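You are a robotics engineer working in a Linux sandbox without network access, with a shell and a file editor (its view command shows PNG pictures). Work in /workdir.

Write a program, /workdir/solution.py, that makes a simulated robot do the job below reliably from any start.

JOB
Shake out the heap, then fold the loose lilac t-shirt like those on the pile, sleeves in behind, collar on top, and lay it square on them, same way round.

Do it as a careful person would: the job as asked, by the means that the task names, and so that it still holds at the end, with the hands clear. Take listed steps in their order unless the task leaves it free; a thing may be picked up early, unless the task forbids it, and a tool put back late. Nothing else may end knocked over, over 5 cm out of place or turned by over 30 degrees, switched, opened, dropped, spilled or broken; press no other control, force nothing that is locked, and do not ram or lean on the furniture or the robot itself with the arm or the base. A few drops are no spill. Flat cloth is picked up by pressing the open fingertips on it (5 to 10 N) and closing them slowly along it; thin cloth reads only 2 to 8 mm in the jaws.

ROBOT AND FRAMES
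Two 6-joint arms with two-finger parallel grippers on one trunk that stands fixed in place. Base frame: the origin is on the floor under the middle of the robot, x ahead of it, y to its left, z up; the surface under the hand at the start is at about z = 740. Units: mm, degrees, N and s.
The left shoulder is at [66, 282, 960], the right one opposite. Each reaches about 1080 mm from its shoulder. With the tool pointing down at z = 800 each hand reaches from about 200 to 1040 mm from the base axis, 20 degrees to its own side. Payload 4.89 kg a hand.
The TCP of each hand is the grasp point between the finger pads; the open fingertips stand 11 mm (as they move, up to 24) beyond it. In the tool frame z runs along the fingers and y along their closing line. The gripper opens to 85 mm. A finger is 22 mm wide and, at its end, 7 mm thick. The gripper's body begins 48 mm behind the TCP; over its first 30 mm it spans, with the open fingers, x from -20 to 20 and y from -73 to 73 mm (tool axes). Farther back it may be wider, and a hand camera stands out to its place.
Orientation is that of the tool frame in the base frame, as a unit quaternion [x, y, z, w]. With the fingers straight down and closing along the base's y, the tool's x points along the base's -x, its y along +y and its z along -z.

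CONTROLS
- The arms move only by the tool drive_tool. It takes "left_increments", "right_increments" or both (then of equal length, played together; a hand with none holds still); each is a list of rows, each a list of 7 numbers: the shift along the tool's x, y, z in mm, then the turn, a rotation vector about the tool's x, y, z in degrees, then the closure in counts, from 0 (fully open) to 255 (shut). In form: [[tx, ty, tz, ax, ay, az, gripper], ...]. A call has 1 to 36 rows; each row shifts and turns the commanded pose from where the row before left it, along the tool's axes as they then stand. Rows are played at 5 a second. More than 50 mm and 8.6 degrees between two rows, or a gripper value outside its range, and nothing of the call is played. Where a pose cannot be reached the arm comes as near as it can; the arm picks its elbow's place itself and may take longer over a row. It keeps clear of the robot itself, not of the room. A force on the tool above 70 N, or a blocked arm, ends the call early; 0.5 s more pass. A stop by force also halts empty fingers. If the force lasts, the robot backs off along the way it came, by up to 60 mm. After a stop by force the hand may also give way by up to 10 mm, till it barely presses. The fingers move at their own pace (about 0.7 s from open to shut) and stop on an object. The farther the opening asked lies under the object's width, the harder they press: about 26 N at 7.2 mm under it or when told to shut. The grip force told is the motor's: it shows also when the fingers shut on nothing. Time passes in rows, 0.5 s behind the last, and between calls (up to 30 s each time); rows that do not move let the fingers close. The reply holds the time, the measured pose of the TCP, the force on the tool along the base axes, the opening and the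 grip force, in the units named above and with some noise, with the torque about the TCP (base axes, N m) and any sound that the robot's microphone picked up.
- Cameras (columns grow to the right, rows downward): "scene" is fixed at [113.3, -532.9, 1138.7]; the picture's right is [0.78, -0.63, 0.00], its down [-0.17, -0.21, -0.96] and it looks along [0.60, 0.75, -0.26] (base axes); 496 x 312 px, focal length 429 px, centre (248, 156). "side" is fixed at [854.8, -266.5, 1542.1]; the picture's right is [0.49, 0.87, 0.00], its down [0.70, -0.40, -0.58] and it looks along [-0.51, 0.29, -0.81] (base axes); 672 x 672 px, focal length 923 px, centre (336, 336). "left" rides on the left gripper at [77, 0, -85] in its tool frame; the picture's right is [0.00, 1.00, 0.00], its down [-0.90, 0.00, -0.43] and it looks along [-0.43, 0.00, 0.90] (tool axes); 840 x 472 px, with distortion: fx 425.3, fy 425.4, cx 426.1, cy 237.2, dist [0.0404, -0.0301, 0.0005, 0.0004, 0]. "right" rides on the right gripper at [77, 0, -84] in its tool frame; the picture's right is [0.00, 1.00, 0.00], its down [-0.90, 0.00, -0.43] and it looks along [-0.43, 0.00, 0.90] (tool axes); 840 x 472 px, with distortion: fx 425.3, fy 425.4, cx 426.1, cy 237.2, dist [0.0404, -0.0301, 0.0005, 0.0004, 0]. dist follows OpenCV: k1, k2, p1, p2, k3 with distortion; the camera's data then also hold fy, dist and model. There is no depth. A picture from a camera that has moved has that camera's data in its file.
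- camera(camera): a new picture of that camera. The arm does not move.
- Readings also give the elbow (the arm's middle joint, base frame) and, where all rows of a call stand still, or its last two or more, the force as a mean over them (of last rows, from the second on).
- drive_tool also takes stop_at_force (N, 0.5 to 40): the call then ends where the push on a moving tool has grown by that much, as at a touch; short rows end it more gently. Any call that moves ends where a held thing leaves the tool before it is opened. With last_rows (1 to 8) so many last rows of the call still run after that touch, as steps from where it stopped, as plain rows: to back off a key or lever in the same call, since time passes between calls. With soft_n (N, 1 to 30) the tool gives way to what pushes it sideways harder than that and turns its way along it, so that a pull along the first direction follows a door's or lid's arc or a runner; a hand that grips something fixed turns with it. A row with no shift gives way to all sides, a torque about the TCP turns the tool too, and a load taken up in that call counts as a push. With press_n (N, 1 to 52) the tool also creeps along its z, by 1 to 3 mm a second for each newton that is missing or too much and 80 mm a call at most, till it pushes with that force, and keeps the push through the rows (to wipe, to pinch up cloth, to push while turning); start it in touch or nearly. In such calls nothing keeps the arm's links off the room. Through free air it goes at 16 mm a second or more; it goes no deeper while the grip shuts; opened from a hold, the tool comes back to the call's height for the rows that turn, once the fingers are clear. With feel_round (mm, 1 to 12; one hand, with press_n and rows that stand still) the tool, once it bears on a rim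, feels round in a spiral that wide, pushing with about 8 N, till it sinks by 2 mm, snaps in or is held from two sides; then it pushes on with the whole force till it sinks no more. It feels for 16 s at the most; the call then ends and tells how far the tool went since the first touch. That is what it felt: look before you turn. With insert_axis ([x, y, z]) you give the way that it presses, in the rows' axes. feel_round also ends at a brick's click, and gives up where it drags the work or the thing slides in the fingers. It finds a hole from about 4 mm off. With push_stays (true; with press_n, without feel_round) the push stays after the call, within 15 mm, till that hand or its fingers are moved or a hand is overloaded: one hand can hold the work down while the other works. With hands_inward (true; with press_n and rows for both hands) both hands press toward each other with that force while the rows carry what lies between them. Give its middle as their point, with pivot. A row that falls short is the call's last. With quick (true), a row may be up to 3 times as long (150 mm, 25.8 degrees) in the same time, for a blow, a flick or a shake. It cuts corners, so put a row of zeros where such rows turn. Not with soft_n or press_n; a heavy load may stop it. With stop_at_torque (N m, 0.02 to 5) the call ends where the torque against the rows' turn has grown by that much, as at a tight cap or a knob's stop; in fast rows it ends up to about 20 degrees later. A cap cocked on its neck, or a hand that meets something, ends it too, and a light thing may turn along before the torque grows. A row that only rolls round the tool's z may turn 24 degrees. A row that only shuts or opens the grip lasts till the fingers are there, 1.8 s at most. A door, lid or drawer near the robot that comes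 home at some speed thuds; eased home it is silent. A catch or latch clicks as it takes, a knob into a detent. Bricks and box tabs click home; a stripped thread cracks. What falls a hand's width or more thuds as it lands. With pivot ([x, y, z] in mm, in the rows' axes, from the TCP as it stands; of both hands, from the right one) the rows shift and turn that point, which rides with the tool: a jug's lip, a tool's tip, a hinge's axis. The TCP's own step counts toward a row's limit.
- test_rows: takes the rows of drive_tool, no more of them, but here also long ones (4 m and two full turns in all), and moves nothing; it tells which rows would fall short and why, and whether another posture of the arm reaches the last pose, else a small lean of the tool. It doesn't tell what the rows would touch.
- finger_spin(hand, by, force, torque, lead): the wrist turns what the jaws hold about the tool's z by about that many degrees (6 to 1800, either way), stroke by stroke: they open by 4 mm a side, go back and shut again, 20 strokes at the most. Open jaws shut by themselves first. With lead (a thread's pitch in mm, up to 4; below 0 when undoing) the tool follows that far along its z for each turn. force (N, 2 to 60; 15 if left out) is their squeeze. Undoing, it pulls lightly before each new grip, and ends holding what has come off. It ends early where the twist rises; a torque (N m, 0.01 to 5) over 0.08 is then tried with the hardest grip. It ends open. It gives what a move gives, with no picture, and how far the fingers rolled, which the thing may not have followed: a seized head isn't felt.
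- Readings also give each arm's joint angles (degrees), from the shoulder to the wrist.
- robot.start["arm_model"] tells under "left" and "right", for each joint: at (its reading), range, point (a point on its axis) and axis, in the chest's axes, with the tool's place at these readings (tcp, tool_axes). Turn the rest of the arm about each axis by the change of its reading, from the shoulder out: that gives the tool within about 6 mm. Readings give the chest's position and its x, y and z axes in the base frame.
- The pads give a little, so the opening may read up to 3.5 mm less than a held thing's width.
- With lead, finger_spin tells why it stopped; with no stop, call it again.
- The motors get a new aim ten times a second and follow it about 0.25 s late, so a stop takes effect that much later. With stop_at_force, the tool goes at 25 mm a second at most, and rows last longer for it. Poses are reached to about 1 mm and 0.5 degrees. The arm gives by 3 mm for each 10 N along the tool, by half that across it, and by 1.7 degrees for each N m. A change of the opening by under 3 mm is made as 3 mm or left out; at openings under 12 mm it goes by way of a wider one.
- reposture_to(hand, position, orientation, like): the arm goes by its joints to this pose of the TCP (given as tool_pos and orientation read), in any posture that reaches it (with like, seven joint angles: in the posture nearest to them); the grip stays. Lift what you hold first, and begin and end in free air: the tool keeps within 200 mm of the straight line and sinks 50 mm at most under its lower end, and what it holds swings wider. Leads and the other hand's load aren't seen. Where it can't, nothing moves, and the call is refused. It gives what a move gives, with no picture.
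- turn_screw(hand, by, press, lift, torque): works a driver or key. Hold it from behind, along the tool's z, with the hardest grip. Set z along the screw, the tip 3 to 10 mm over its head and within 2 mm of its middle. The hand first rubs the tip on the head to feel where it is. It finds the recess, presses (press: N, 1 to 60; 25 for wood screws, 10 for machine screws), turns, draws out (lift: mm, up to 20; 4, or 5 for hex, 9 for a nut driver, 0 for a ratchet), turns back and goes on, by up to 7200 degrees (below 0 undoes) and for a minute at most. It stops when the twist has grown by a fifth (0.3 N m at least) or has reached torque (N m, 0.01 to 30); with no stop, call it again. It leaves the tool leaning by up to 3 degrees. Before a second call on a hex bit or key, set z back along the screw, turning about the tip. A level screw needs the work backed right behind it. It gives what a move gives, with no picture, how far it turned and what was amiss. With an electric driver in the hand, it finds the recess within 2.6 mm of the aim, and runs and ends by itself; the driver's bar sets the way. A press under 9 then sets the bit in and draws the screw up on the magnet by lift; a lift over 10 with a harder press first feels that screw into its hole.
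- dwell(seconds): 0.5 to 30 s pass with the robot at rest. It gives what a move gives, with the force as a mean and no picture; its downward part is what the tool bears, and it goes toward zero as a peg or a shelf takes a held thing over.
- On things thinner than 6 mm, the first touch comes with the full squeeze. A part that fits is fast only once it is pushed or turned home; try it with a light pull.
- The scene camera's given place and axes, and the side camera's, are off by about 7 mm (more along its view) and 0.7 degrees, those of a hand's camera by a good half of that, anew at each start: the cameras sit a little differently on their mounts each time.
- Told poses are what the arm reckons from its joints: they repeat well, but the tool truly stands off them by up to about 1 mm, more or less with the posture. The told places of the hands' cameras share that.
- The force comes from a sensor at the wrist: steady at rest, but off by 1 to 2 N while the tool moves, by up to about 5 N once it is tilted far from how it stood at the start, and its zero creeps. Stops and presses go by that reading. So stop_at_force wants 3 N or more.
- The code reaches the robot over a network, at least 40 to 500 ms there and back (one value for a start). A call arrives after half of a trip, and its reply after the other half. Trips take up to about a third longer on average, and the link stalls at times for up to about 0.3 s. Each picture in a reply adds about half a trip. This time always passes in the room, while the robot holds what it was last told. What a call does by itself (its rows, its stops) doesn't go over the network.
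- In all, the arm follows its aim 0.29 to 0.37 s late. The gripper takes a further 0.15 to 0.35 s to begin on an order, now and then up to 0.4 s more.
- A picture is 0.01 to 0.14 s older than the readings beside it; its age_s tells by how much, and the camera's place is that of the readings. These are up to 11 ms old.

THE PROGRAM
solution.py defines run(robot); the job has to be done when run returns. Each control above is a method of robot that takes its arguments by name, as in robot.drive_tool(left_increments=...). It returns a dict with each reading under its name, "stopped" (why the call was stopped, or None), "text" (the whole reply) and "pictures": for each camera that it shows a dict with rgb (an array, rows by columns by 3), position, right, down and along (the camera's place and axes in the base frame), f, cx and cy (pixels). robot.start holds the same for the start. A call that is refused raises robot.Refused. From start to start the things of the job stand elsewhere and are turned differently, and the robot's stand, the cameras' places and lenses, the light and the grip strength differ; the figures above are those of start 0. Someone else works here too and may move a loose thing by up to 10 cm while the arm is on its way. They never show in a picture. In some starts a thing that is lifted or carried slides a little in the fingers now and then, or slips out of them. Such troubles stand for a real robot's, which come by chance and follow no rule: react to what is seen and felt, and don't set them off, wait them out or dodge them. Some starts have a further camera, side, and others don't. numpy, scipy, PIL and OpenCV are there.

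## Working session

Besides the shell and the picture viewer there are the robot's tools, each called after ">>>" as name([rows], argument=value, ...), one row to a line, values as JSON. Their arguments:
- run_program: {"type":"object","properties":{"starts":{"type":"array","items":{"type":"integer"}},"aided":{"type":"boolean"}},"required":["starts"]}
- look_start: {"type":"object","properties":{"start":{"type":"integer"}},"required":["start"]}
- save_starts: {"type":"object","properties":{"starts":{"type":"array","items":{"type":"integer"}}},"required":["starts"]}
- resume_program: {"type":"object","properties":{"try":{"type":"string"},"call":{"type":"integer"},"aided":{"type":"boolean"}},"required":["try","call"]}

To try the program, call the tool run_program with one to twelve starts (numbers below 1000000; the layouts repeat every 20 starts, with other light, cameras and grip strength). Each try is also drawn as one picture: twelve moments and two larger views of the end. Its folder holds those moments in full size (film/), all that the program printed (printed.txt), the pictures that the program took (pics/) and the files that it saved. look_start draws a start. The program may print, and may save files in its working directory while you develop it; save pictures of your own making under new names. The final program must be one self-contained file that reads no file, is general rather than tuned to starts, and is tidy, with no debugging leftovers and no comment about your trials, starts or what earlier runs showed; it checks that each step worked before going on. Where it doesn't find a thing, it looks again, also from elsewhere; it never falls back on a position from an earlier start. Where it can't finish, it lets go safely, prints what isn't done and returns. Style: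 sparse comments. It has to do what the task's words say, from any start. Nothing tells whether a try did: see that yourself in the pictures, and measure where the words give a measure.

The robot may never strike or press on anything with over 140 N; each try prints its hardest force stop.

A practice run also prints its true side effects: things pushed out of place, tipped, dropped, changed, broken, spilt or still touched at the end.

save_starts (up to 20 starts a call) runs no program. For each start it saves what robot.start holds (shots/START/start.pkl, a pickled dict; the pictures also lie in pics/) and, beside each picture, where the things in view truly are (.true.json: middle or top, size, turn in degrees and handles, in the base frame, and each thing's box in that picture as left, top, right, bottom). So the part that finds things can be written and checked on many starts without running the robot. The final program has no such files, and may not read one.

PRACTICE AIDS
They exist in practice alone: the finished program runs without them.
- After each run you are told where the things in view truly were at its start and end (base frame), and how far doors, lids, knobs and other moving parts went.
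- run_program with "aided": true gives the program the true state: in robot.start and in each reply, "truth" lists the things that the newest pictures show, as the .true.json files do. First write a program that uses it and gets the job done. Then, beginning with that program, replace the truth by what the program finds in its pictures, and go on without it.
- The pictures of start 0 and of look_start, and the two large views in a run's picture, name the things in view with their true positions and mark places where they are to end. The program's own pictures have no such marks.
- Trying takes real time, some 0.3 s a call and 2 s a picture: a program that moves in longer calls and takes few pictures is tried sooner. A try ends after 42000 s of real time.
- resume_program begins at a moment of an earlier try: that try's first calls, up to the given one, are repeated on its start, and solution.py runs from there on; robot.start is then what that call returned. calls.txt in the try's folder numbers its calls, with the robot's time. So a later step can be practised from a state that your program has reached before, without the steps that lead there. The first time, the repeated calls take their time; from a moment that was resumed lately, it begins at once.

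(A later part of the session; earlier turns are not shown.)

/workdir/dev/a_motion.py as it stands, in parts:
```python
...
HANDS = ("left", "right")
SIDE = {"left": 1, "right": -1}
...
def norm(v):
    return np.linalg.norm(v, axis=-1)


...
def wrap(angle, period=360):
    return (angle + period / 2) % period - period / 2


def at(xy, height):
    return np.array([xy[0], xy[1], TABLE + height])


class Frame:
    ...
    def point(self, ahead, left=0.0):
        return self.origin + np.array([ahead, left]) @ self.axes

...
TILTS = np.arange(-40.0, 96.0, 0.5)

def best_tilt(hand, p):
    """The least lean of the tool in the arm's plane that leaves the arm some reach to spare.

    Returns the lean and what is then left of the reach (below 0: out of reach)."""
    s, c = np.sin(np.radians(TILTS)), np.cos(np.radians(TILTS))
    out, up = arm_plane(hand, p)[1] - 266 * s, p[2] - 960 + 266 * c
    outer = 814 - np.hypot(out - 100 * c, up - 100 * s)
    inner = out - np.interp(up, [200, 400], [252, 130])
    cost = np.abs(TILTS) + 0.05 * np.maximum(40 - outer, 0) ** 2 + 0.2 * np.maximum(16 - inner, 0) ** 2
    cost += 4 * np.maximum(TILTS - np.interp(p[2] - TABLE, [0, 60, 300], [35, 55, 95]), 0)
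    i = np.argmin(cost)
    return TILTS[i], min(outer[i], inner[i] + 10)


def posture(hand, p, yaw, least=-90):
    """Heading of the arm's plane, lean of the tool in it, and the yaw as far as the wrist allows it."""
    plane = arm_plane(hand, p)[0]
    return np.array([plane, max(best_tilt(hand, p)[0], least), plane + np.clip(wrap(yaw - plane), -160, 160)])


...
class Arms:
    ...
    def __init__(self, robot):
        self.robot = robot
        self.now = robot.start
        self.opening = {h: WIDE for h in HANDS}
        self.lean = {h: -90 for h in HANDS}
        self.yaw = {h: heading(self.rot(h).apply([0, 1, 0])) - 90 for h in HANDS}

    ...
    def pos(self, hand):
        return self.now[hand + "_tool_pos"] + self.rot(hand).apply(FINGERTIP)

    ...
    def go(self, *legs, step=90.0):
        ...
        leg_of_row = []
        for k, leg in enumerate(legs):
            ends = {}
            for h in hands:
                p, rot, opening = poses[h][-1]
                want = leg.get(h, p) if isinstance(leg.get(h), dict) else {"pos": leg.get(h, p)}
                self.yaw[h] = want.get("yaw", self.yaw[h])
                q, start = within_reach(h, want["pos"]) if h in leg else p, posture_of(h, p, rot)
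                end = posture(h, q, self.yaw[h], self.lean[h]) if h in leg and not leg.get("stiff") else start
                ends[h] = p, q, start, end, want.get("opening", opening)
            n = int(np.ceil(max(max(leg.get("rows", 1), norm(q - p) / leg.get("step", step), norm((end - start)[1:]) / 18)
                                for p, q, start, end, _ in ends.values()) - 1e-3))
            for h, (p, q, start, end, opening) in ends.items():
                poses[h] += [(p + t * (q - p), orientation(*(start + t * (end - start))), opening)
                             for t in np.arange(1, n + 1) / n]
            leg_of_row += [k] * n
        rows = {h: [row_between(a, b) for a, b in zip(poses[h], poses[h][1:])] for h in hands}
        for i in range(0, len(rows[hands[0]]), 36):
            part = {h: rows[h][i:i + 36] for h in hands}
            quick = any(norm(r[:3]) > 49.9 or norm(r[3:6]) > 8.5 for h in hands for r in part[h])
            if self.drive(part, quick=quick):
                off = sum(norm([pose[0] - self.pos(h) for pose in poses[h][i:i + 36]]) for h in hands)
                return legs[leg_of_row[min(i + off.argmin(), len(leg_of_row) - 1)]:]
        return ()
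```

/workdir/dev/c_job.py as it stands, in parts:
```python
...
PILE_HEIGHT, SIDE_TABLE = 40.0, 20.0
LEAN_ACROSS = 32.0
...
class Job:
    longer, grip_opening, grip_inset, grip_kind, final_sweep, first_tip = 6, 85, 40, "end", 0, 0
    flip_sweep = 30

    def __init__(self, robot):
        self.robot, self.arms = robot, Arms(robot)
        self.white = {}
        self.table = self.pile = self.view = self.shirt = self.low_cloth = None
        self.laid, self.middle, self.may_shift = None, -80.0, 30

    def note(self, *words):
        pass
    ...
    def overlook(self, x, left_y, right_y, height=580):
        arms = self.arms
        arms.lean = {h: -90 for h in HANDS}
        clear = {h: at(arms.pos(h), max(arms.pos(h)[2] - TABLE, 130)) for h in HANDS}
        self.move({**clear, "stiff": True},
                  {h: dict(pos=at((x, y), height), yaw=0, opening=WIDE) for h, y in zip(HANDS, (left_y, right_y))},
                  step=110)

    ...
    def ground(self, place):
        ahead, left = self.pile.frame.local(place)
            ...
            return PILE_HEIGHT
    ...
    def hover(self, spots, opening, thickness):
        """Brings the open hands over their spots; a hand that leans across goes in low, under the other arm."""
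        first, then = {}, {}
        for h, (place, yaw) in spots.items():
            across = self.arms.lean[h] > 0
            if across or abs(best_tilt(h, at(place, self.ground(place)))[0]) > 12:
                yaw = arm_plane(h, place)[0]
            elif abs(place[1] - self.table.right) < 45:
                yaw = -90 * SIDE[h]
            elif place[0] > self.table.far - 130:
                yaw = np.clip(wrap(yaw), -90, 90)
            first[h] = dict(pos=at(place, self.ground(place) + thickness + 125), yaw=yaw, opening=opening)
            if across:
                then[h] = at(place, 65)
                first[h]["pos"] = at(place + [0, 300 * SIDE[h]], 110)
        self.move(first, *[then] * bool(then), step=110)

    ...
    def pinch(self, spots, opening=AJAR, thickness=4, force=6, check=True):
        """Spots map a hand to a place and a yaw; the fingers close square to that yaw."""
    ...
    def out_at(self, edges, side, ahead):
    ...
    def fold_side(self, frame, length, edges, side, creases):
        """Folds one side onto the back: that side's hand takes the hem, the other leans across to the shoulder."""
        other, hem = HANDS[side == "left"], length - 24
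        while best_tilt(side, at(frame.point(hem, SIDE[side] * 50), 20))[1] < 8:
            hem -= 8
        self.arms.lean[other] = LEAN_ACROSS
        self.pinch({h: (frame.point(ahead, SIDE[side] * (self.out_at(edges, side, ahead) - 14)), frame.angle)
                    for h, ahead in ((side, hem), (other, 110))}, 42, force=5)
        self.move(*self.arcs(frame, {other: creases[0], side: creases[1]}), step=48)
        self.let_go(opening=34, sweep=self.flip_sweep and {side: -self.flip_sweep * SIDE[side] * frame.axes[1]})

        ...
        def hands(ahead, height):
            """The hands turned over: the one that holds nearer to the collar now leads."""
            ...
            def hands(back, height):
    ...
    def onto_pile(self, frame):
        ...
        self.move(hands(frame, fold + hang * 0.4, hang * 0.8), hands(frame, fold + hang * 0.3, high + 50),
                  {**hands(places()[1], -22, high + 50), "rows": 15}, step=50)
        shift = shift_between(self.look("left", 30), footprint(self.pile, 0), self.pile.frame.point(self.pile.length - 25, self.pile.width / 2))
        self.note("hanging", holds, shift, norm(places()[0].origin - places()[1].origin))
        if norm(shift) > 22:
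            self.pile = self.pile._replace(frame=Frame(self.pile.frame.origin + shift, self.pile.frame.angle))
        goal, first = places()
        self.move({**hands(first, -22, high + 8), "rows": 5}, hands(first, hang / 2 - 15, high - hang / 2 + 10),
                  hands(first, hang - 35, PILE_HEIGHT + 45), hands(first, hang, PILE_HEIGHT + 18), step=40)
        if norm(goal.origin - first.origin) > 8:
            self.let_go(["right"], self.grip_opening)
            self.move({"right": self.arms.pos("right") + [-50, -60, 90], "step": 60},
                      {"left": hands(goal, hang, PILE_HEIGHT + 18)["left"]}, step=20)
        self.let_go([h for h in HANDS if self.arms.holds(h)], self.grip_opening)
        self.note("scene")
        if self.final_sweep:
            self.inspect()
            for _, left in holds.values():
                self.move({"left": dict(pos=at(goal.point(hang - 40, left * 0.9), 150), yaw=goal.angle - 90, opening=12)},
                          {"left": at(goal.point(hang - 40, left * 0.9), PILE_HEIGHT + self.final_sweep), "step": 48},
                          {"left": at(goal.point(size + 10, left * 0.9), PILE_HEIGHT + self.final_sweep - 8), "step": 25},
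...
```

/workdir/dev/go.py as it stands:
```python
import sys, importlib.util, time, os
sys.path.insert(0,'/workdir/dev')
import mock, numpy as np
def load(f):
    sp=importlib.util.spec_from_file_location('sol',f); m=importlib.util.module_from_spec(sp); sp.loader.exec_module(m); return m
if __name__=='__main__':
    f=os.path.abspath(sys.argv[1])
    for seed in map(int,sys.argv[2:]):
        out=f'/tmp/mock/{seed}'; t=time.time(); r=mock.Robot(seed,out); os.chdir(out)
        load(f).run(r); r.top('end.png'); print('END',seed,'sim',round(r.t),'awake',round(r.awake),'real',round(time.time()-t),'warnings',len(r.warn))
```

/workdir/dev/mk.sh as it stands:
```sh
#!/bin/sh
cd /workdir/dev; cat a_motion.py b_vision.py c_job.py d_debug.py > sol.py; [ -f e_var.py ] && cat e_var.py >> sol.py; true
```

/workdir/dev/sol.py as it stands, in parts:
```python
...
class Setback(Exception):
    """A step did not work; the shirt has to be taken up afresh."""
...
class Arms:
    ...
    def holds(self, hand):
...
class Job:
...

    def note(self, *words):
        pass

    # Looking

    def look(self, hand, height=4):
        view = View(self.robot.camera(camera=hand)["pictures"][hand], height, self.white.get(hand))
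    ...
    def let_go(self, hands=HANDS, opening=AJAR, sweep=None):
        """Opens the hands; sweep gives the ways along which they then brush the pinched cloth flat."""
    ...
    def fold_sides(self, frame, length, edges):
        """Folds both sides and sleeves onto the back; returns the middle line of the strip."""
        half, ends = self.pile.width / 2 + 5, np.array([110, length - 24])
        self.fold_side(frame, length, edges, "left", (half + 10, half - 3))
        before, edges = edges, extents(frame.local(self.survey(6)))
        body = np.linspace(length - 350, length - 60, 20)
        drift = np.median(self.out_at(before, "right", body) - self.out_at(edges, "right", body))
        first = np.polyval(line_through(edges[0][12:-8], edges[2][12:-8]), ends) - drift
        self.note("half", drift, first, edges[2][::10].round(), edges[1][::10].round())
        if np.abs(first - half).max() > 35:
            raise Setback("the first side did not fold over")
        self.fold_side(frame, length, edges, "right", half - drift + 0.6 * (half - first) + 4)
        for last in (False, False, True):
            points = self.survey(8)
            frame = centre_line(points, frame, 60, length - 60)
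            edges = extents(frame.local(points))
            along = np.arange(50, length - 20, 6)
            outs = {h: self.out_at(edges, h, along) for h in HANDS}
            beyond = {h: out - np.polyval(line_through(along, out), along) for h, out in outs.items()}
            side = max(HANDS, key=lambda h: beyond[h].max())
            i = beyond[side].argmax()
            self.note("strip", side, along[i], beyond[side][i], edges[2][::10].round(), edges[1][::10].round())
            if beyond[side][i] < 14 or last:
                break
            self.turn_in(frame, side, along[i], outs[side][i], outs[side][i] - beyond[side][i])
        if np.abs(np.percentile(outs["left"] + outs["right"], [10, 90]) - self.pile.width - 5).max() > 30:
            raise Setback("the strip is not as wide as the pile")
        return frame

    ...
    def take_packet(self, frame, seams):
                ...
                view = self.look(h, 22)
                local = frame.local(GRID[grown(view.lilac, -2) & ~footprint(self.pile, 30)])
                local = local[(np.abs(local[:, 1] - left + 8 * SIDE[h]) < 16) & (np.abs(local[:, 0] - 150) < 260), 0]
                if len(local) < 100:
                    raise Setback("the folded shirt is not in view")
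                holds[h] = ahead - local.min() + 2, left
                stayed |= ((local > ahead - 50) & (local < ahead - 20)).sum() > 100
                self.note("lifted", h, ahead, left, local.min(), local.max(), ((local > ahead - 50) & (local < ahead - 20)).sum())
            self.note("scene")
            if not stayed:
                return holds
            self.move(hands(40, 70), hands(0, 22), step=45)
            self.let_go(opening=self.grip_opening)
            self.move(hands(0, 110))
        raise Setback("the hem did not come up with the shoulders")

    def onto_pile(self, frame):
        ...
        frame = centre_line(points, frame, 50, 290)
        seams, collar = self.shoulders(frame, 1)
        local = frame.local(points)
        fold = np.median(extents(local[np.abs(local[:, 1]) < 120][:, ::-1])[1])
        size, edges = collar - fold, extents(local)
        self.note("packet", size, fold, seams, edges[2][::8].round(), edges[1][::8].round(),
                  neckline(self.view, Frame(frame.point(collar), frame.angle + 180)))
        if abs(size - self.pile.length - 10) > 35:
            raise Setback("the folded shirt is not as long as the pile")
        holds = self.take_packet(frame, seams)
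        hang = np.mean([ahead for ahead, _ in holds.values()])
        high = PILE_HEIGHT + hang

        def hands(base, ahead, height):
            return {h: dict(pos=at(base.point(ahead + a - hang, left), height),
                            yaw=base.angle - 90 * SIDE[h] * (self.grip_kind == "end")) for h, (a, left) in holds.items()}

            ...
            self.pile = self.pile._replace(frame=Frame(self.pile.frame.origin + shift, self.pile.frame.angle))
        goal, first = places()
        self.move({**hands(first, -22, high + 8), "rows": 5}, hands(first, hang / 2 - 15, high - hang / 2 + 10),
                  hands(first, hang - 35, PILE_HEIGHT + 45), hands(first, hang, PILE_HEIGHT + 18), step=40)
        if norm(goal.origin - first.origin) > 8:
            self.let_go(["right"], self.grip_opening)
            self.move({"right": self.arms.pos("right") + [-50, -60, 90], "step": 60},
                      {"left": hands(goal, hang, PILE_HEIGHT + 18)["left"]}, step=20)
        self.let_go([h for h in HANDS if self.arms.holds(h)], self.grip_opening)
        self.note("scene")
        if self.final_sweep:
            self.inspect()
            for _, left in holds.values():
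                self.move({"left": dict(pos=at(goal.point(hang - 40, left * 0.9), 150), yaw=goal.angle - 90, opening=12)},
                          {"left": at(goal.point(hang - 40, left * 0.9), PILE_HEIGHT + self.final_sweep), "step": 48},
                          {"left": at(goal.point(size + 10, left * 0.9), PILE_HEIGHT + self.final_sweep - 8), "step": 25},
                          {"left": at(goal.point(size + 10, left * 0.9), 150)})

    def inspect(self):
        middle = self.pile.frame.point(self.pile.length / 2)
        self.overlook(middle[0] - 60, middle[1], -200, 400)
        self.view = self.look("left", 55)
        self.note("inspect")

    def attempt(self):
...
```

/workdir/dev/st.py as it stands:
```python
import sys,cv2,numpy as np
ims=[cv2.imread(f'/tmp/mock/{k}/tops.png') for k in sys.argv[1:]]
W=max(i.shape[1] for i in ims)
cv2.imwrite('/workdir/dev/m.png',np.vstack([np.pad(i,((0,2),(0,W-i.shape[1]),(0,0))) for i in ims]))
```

View /workdir/dev/m.png

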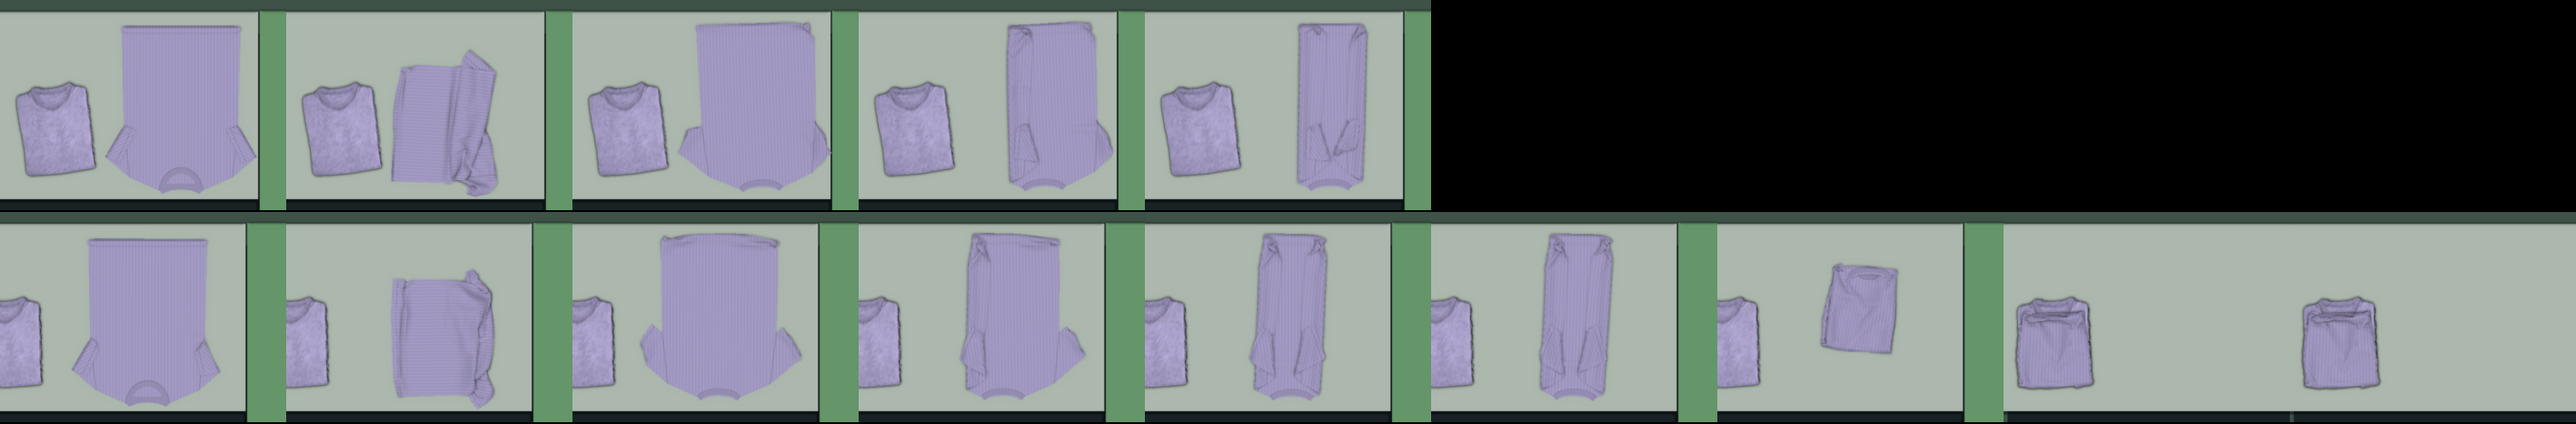

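```bash
cd /workdir/dev; python3 - <<'E'
s=open('a_motion.py').read()
s=s.replace('''def best_tilt(hand, p):
    """The least lean of the tool in the arm's plane that leaves the arm some reach to spare.
''','''def best_tilt(hand, p, wanted=0.0):
    """The lean of the tool in the arm's plane, nearest to the wanted one, that leaves the arm some reach to spare.
''')
s=s.replace("cost = np.abs(TILTS) + 0.05","cost = np.abs(TILTS - wanted) + 0.05")
s=s.replace('''def posture(hand, p, yaw, least=-90):''','''def posture(hand, p, yaw, lean):''')
s=s.replace("max(best_tilt(hand, p)[0], least)","best_tilt(hand, p, lean)[0]")
s=s.replace("self.lean = {h: -90 for h in HANDS}","self.lean = {h: 0.0 for h in HANDS}")
s=s.replace('''                end = posture(h, q, self.yaw[h], self.lean[h]) if h in leg and not leg.get("stiff") else start
''','''                end = posture(h, q, self.yaw[h], self.lean[h]) if h in leg else start
                if leg.get("stiff"):
                    end = np.array([start[0], max(start[1], best_tilt(h, q)[0]), start[2]])
''')
s=s.replace('''                return legs[leg_of_row[min(i + off.argmin(), len(leg_of_row) - 1)]:]
''','''                k = leg_of_row[min(i + off.argmin(), len(leg_of_row) - 1)]
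                last = np.searchsorted(leg_of_row, k, side="right")
                return legs[k + all(norm(poses[h][last][0] - self.pos(h)) < 8 for h in hands):]
''')
open('a_motion.py','w').write(s)
s=open('c_job.py').read()
s=s.replace("{h: -90 for h in HANDS}","{h: 0.0 for h in HANDS}")
s=s.replace('''            across = self.arms.lean[h] > 0
            if across or abs(best_tilt(h, at(place, self.ground(place)))[0]) > 12:
                yaw''','''            across = self.arms.lean[h] == LEAN_ACROSS
            lean = best_tilt(h, at(place, self.ground(place)), self.arms.lean[h])[0]
            if abs(lean) > 12 or place[0] > self.table.far - 105:
                yaw''')
s=s.replace('''            elif place[0] > self.table.far - 130:
                yaw = np.clip(wrap(yaw), -90, 90)
''','')
s=s.replace('''        self.arms.lean[other] = LEAN_ACROSS
        self.pinch({h: (frame.point(ahead, SIDE[side] * (self.out_at(edges, side, ahead) - 14)), frame.angle)
                    for h, ahead in ((side, hem), (other, 110))}, 42, force=5)
''','''        spots = {h: (frame.point(ahead, SIDE[side] * (self.out_at(edges, side, ahead) - 14)), frame.angle)
                 for h, ahead in ((side, hem), (other, 110))}
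        # Leaning the hem hand lifts its elbow off the arm that passes under it.
        self.arms.lean = {other: LEAN_ACROSS, side: np.interp(SIDE[side] * spots[other][0][1], [330, 430], [0, 26])}
        self.pinch(spots, 42, force=5)
''')
s=s.replace("hands(first, hang - 35, PILE_HEIGHT + 45), hands(first, hang, PILE_HEIGHT + 18), step=40)","hands(first, hang - 35, PILE_HEIGHT + 27 + self.drop), hands(first, hang, PILE_HEIGHT + self.drop), step=40)")
s=s.replace('{"left": hands(goal, hang, PILE_HEIGHT + 18)["left"]}','{"left": hands(goal, hang, PILE_HEIGHT + self.drop)["left"]}')
s=s.replace("    flip_sweep = 30\n","    flip_sweep, drop = 30, 18\n")
open('c_job.py','w').write(s)
E
./mk.sh; (O=a python3 g1.py 1 0 grip_kind='"side"' grip_inset=64 grip_opening=50 final_sweep=18 > /tmp/a.log 2>&1 &  O=b python3 g1.py 16 1 drop=45 > /tmp/b.log 2>&1; wait); cat /tmp/a.log /tmp/b.log | grep -v shift | cut -c1-220; python3 st.py a b
```

```text
pile [536. 338.] 7.0 -214.0
key 8165 None
16 t20 r11 hem hold 438 | truth [[296, -453, 742], [298, 23, 742], [838, -372, 747], [812, 131, 742]] neck [973.0, -226.0, 742.0] open 0 top 766.7451662371427
21 t32 r18 flat [ 280.6 -159.9] -0.466 665 0.0951 [ 81. 207. 276. 282. 249. 229. 230. 232. 233. 235. 238. 240.] [ -79. -205. -276. -282. -249. -229. -230. -232. -233. -235. -236. -240.]
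43 t70 r40 hem hold 438 | truth [[337, 86, 742], [703, 38, 752], [277, -169, 742], [787, -127, 742]] neck [518.0, -125.0, 742.0] open 0 top 790.8837084040572
48 t81 r48 flat [ 366.2 -254.7] 9.16 631 0.00233 [ 77. 205. 266. 301. 253. 229. 230. 232. 233. 233. 234. 218.] [ -83. -158. -184. -204. -217. -229. -232. -234. -234. -233. -145. 129.]
57 t97 r57 hem hold 406 | truth [[956, 69, 742], [933, -321, 750], [463, 50, 742], [574, -383, 745]] neck [372.0, -258.0, 742.0] open 0 top 772.0409347700685
62 t108 r66 flat [ 373.3 -274.6] 11.2 617 0.00151 [ 81. 206. 273. 311. 252. 230. 231. 229. 225. 217. 205.] [ -80. -147. -191. -218. -221. -231. -233. -232. -221. -212. -88.]
71 t125 r76 hem hold 406 | truth [[924, 5, 749], [876, -337, 742], [502, 61, 742], [586, -434, 748]] neck [377.0, -272.0, 742.0] open 0 top 778.176560452451
76 t136 r86 flat [ 392.8 -198.4] 1.7 576 0.00174 [ 50. 196. 274. 314. 251. 195. 173. 125. 119. 106.] [ 27. -182. -252. -254. -242. -221. -167. -149. -125. -80.]
76 t136 r86 tip [550. 118.]
84 t155 r103 trail [ 430.1 -212.9] 637 | truth [[500, -359, 742], [579, -251, 742], [536, -545, 1044], [441, -274, 767]] neck [569.0, -420.0, 747.0] open 0 top 1064.4149858745666
95 t178 r126 trail [ 493.4 -269. ] 568 | truth [[480, -280, 754], [502, -405, 807], [540, -329, 742], [526, -556, 1061]] neck [512.0, -470.0, 821.0] open 0 top 1085.7493815100963
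106 t201 r152 trail [ 621.7 -237.7] 608 | truth [[529, -544, 1059], [572, -524, 817], [480, -528, 777], [519, -325, 762]] neck [568.0, -266.0, 779.0] open 0 top 1092.2579198330202
170 t317 r271 tip [ 346. -616.]
178 t337 r299 trail [ 548.3 -236.9] 597 | truth [[554, -550, 840], [529, -544, 1051], [425, -336, 748], [519, -505, 762]] neck [535.0, -290.0, 754.0] open 0 top 1090.8750081237026
189 t360 r334 trail [ 537. -302.9] 530 | truth [[497, -346, 742], [521, -375, 752], [474, -451, 881], [608, -444, 756]] neck [509.0, -519.0, 1025.0] open 0 top 1080.3310510227063
200 t384 r397 trail [ 526. -361.9] 472 | truth [[556, -518, 1057], [532, -528, 1002], [487, -432, 742], [473, -444, 807]] neck [519.0, -402.0, 763.0] open 0 top 1085.6054477387179
202 t387 r411 setback the shirt stays tangled | r [ 534. -700. 870.] gap 46.0 grip 0 F [ 0.3 -0.1 0.1]
QUIT
END 1 sim 387 awake 262 real 411 warnings 0
pile [711. 471.] 8.0 -81.0
key 9270 None
16 t20 r11 hem hold 438 | truth [[445, 157, 742], [445, -319, 742], [956, 270, 742], [956, -420, 761]] neck [1126.0, -82.0, 742.0] open 0 top 760.8666815874176
21 t31 r18 flat [404.2 -30. ] 0.191 657 0.00292 [ 81. 207. 277. 268. 246. 228. 230. 230. 231. 233. 233. 235.] [ -81. -207. -277. -280. -246. -228. -228. -230. -233. -233. -235. -237.]
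33 t47 r23 half 22 [131.2 127. ] [ 95. 155. 153. 152. 152. 152. 150. 150. 151. 151. 149. 143.] [ -67. -189. -257. -266. -230. -208. -208. -208. -211. -211. -211. -209.]
45 t63 r28 strip left 560 4.99 [ 83. 138. 138. 137. 136. 135. 134. 134. 135. 138. 137. 131.] [ -79. -134. -136. -137. -136. -137. -137. -136. -135. -134. -126. -115.]
53 t74 r32 across 649 40 455 495 | l [ 497. 86. 1104.] gap 3.2 grip 26 F [ 0.5 -0.5 -1.3] r [ 493. -142. 1104.] gap 3.2 grip 26 F [-0.1 0.9 -0.9]
59 t82 r37 packet 337 -6.14 {l:[332.7 123.9] r:[ 309.4 -123.5]} [ 54. 165. 154. 156. 155. 151. 140. 125.] [ -66. -143. -156. -158. -155. -149. -139. 63.] 0.039
67 t93 r43 lifted left 302 117 53 220 0
68 t93 r44 lifted right 281 -125 14.7 185 0
68 t93 r44 scene
71 t98 r52 hanging {l:[251 117] r:[269 -125]} [-2. 0.] 60 | l [ 441. 512. 1090.] gap 3.2 grip 26 F [ 0. -0.1 -0.3] r [ 494. 275. 1090.] gap 3.2 grip 26 F [-0.1 0.9 -0.7]
76 t108 r63 scene
79 t110 r63 inspect | truth [[742, 545, 794], [774, 403, 788], [710, 460, 786], [661, 395, 785]] neck [808.0, 482.0, 808.0] open 0 top 830.0233819003047 corners None centre None
END 16 sim 111 awake 53 real 64 warnings 0
```

```bash
cd /workdir/dev; (O=a python3 g1.py 1 1 grip_kind='"side"' grip_inset=64 grip_opening=50 final_sweep=18 > /tmp/a.log 2>&1 &  O=b python3 g1.py 2 1 drop=45 final_sweep=18 > /tmp/b.log 2>&1; wait); cat /tmp/a.log /tmp/b.log | grep -v shift | cut -c1-220; python3 st.py a b
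```

```text
pile [536. 338.] 7.0 -214.0
key 8165 None
16 t20 r12 hem hold 438 | truth [[298, 23, 742], [296, -453, 742], [812, 131, 742], [819, -375, 749]] neck [974.0, -226.0, 742.0] open 0 top 776.0405869987816
21 t32 r20 flat [ 280.6 -160.3] -0.434 665 0.00349 [ 81. 206. 272. 269. 243. 230. 230. 232. 233. 235. 238. 240.] [ -81. -204. -276. -267. -245. -228. -230. -232. -233. -235. -236. -240.]
33 t48 r25 half 22 [127.4 127.9] [ 97. 148. 148. 151. 151. 152. 150. 150. 149. 149. 150. 150.] [ -65. -186. -256. -251. -223. -208. -208. -210. -211. -211. -212. -214.]
   !! call 34 arms near each other 14
   !! call 37 arms near each other 9
   !! call 40 arms near each other 6
45 t64 r31 strip left 644 2.43 [ 92. 142. 141. 142. 142. 141. 140. 138. 137. 136. 135. 139.] [ -66. -144. -141. -140. -140. -141. -140. -139. -137. -136. -137. -137.]
53 t74 r37 across 665 29.8 434 472 | l [ 373. -52. 1116.] gap 3.2 grip 26 F [-0.4 -1. -0.9] r [ 353. -275. 1116.] gap 3.2 grip 26 F [ 0.1 -0.1 -0.3]
59 t83 r43 packet 344 25.4 {l:[371.8 125.8] r:[ 324.5 -112.7]} [ 57. 151. 144. 150. 151. 149. 146. 144.] [ -93. -145. -150. -152. -149. -149. -122. 90.] 0.0666
67 t93 r49 lifted left 304 136 121 335 155
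68 t93 r49 lifted right 261 -117 77.9 281 167
68 t93 r49 scene
78 t105 r58 lifted left 286 134 103 410 157
79 t105 r59 lifted right 238 -121 55.8 364 165
79 t105 r59 scene
83 t110 r63 setback the hem did not come up with the shoulders | l [708. -52. 850.] gap 50.0 grip 0 F [-0.1 -0.5 -0.4] r [ 668. -308. 850.] gap 50.0 grip 0 F [0.1 0.4 0.2]
QUIT
END 1 sim 110 awake 47 real 64 warnings 3
pile [636. 452.] 14.0 -100.0
key 8267 None
17 t22 r13 hem hold 470 | truth [[346, 138, 742], [345, -338, 742], [855, 250, 742], [843, -244, 746]] neck [1026.0, -101.0, 742.0] open 0 top 763.4918396270099
22 t32 r21 flat [328. -53.] 0 660 0.0015 [ 80. 206. 276. 270. 246. 228. 230. 230. 232. 232. 234. 178.] [ -80. -206. -276. -312. -284. -228. -230. -230. -232. -234. -236. -238.]
34 t49 r26 half 14.1 [139.9 139.9] [ 90. 152. 154. 154. 154. 154. 152. 152. 152. 152. 154. 150.] [ -68. -192. -262. -306. -276. -214. -216. -216. -218. -218. -220. -222.]
   !! call 38 arms near each other 9
46 t65 r32 strip right 638 2.81 [ 79. 142. 142. 142. 141. 139. 138. 138. 137. 135. 136. 132.] [ -79. -143. -142. -142. -141. -139. -138. -138. -137. -137. -136. -138.]
54 t76 r38 across 653 36.4 453 489 | l [ 416. 76. 1105.] gap 3.2 grip 26 F [-0. -0.2 -0.3] r [ 418. -166. 1105.] gap 3.2 grip 26 F [0.4 0.1 0.1]
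60 t84 r44 packet 327 5.79 {l:[332.8 122.6] r:[ 326.4 -123.6]} [ 83. 155. 154. 152. 151. 147. 136.] [ -67. -153. -154. -152. -151. -147. -140.] 0.0302
68 t95 r51 lifted left 289 125 36.6 187 0
69 t95 r52 lifted right 286 -124 41.7 173 0
69 t95 r52 scene
72 t100 r61 hanging {l:[254 125] r:[247 -124]} [-4. 2.] 0 | l [ 411. 524. 1081.] gap 3.2 grip 26 F [-0.1 -1.1 -0.6] r [ 466. 282. 1080.] gap 3.2 grip 26 F [-0.2 0.5 -0.4]
75 t107 r69 scene
78 t109 r70 inspect | truth [[670, 567, 796], [702, 390, 800], [632, 457, 785], [626, 328, 796]] neck [753.0, 464.0, 792.0] open 0 top 832.1705285125465 corners None centre None
82 t118 r70 inspect | truth [[670, 567, 796], [702, 390, 800], [632, 457, 785], [626, 328, 796]] neck [753.0, 464.0, 792.0] open 0 top 832.1705285125465 corners None centre None
END 2 sim 119 awake 51 real 71 warnings 1
```

View /workdir/dev/m.png

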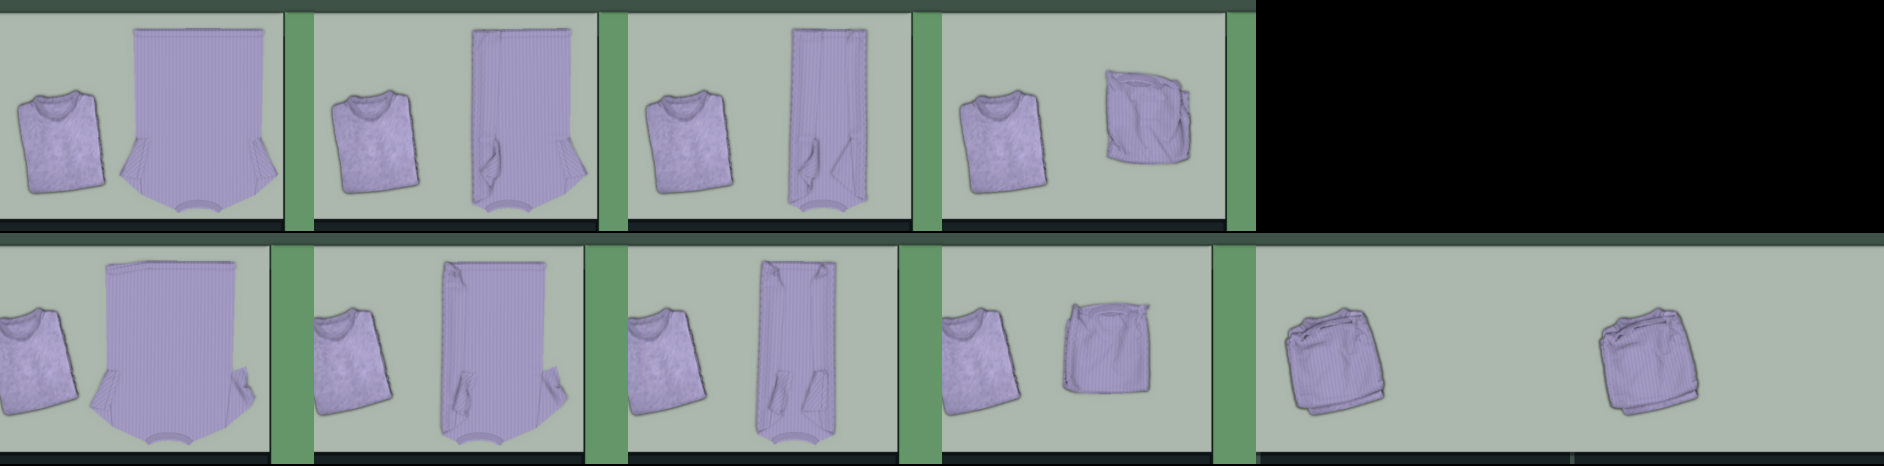

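```bash
cd /workdir/dev; python3 - <<'E'
s=open('c_job.py').read()
s=s.replace('raise Setback("the strip is not as wide as the pile")','self.doubt("the strip is not as wide as the pile")')
s=s.replace('raise Setback("the folded shirt is not as long as the pile")','self.doubt("the folded shirt is not as long as the pile")')
s=s.replace("            if not stayed:\n                return holds","            if not stayed or deeper:\n                return holds")
s=s.replace('''    def note(self, *words):
        pass
''','''    def note(self, *words):
        pass

    def doubt(self, why):
        self.note("DOUBT", why)
''')
s=s.replace('''        self.view = self.look("left", 55)
        self.note("inspect")''','''        self.view = self.look("left", 55)
        self.note("inspect")
        self.note("scene")''')
s=s.replace('''        self.let_go([h for h in HANDS if self.arms.holds(h)], self.grip_opening)
        self.note("scene")
''','''        self.note("scene")
        self.let_go([h for h in HANDS if self.arms.holds(h)], self.grip_opening)
''')
open('c_job.py','w').write(s)
E
cat > e_var.py <<'E'
VARIANTS = {9085: dict(longer=10, grip_opening=85, grip_inset=42, drop=18, final_sweep=18),
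            8114: dict(longer=0, grip_opening=60, grip_inset=30, drop=45, final_sweep=24),
            10153: dict(longer=10, grip_kind='side', grip_inset=68, grip_opening=50, drop=25, final_sweep=18, flip_sweep=0),
            8165: dict(longer=0, grip_opening=72, grip_inset=34, drop=45, final_sweep=18, flip_sweep=0),
            9015: dict(longer=10, grip_opening=85, grip_inset=42, drop=45, final_sweep=24),
            9270: dict(longer=0, grip_kind='side', grip_inset=52, grip_opening=60, drop=25, final_sweep=18)}
CAP, REAL_CAP = 350, 8600
E
./mk.sh; cp sol.py ../solution.py; cp c_job.py c_job_011.py; O=a python3 g1.py 0 1 2>&1 | tail -4 | cut -c1-200
```

```text
77 t108 r69 scene
82 t118 r69 inspect | truth [[521, 520, 795], [527, 326, 781], [430, 490, 786], [508, 401, 788]] neck [576.0, 428.0, 812.0] open 0 top 830.0881295668421 corners None centre None
82 t118 r69 scene
END 0 sim 119 awake 50 real 70 warnings 0
```

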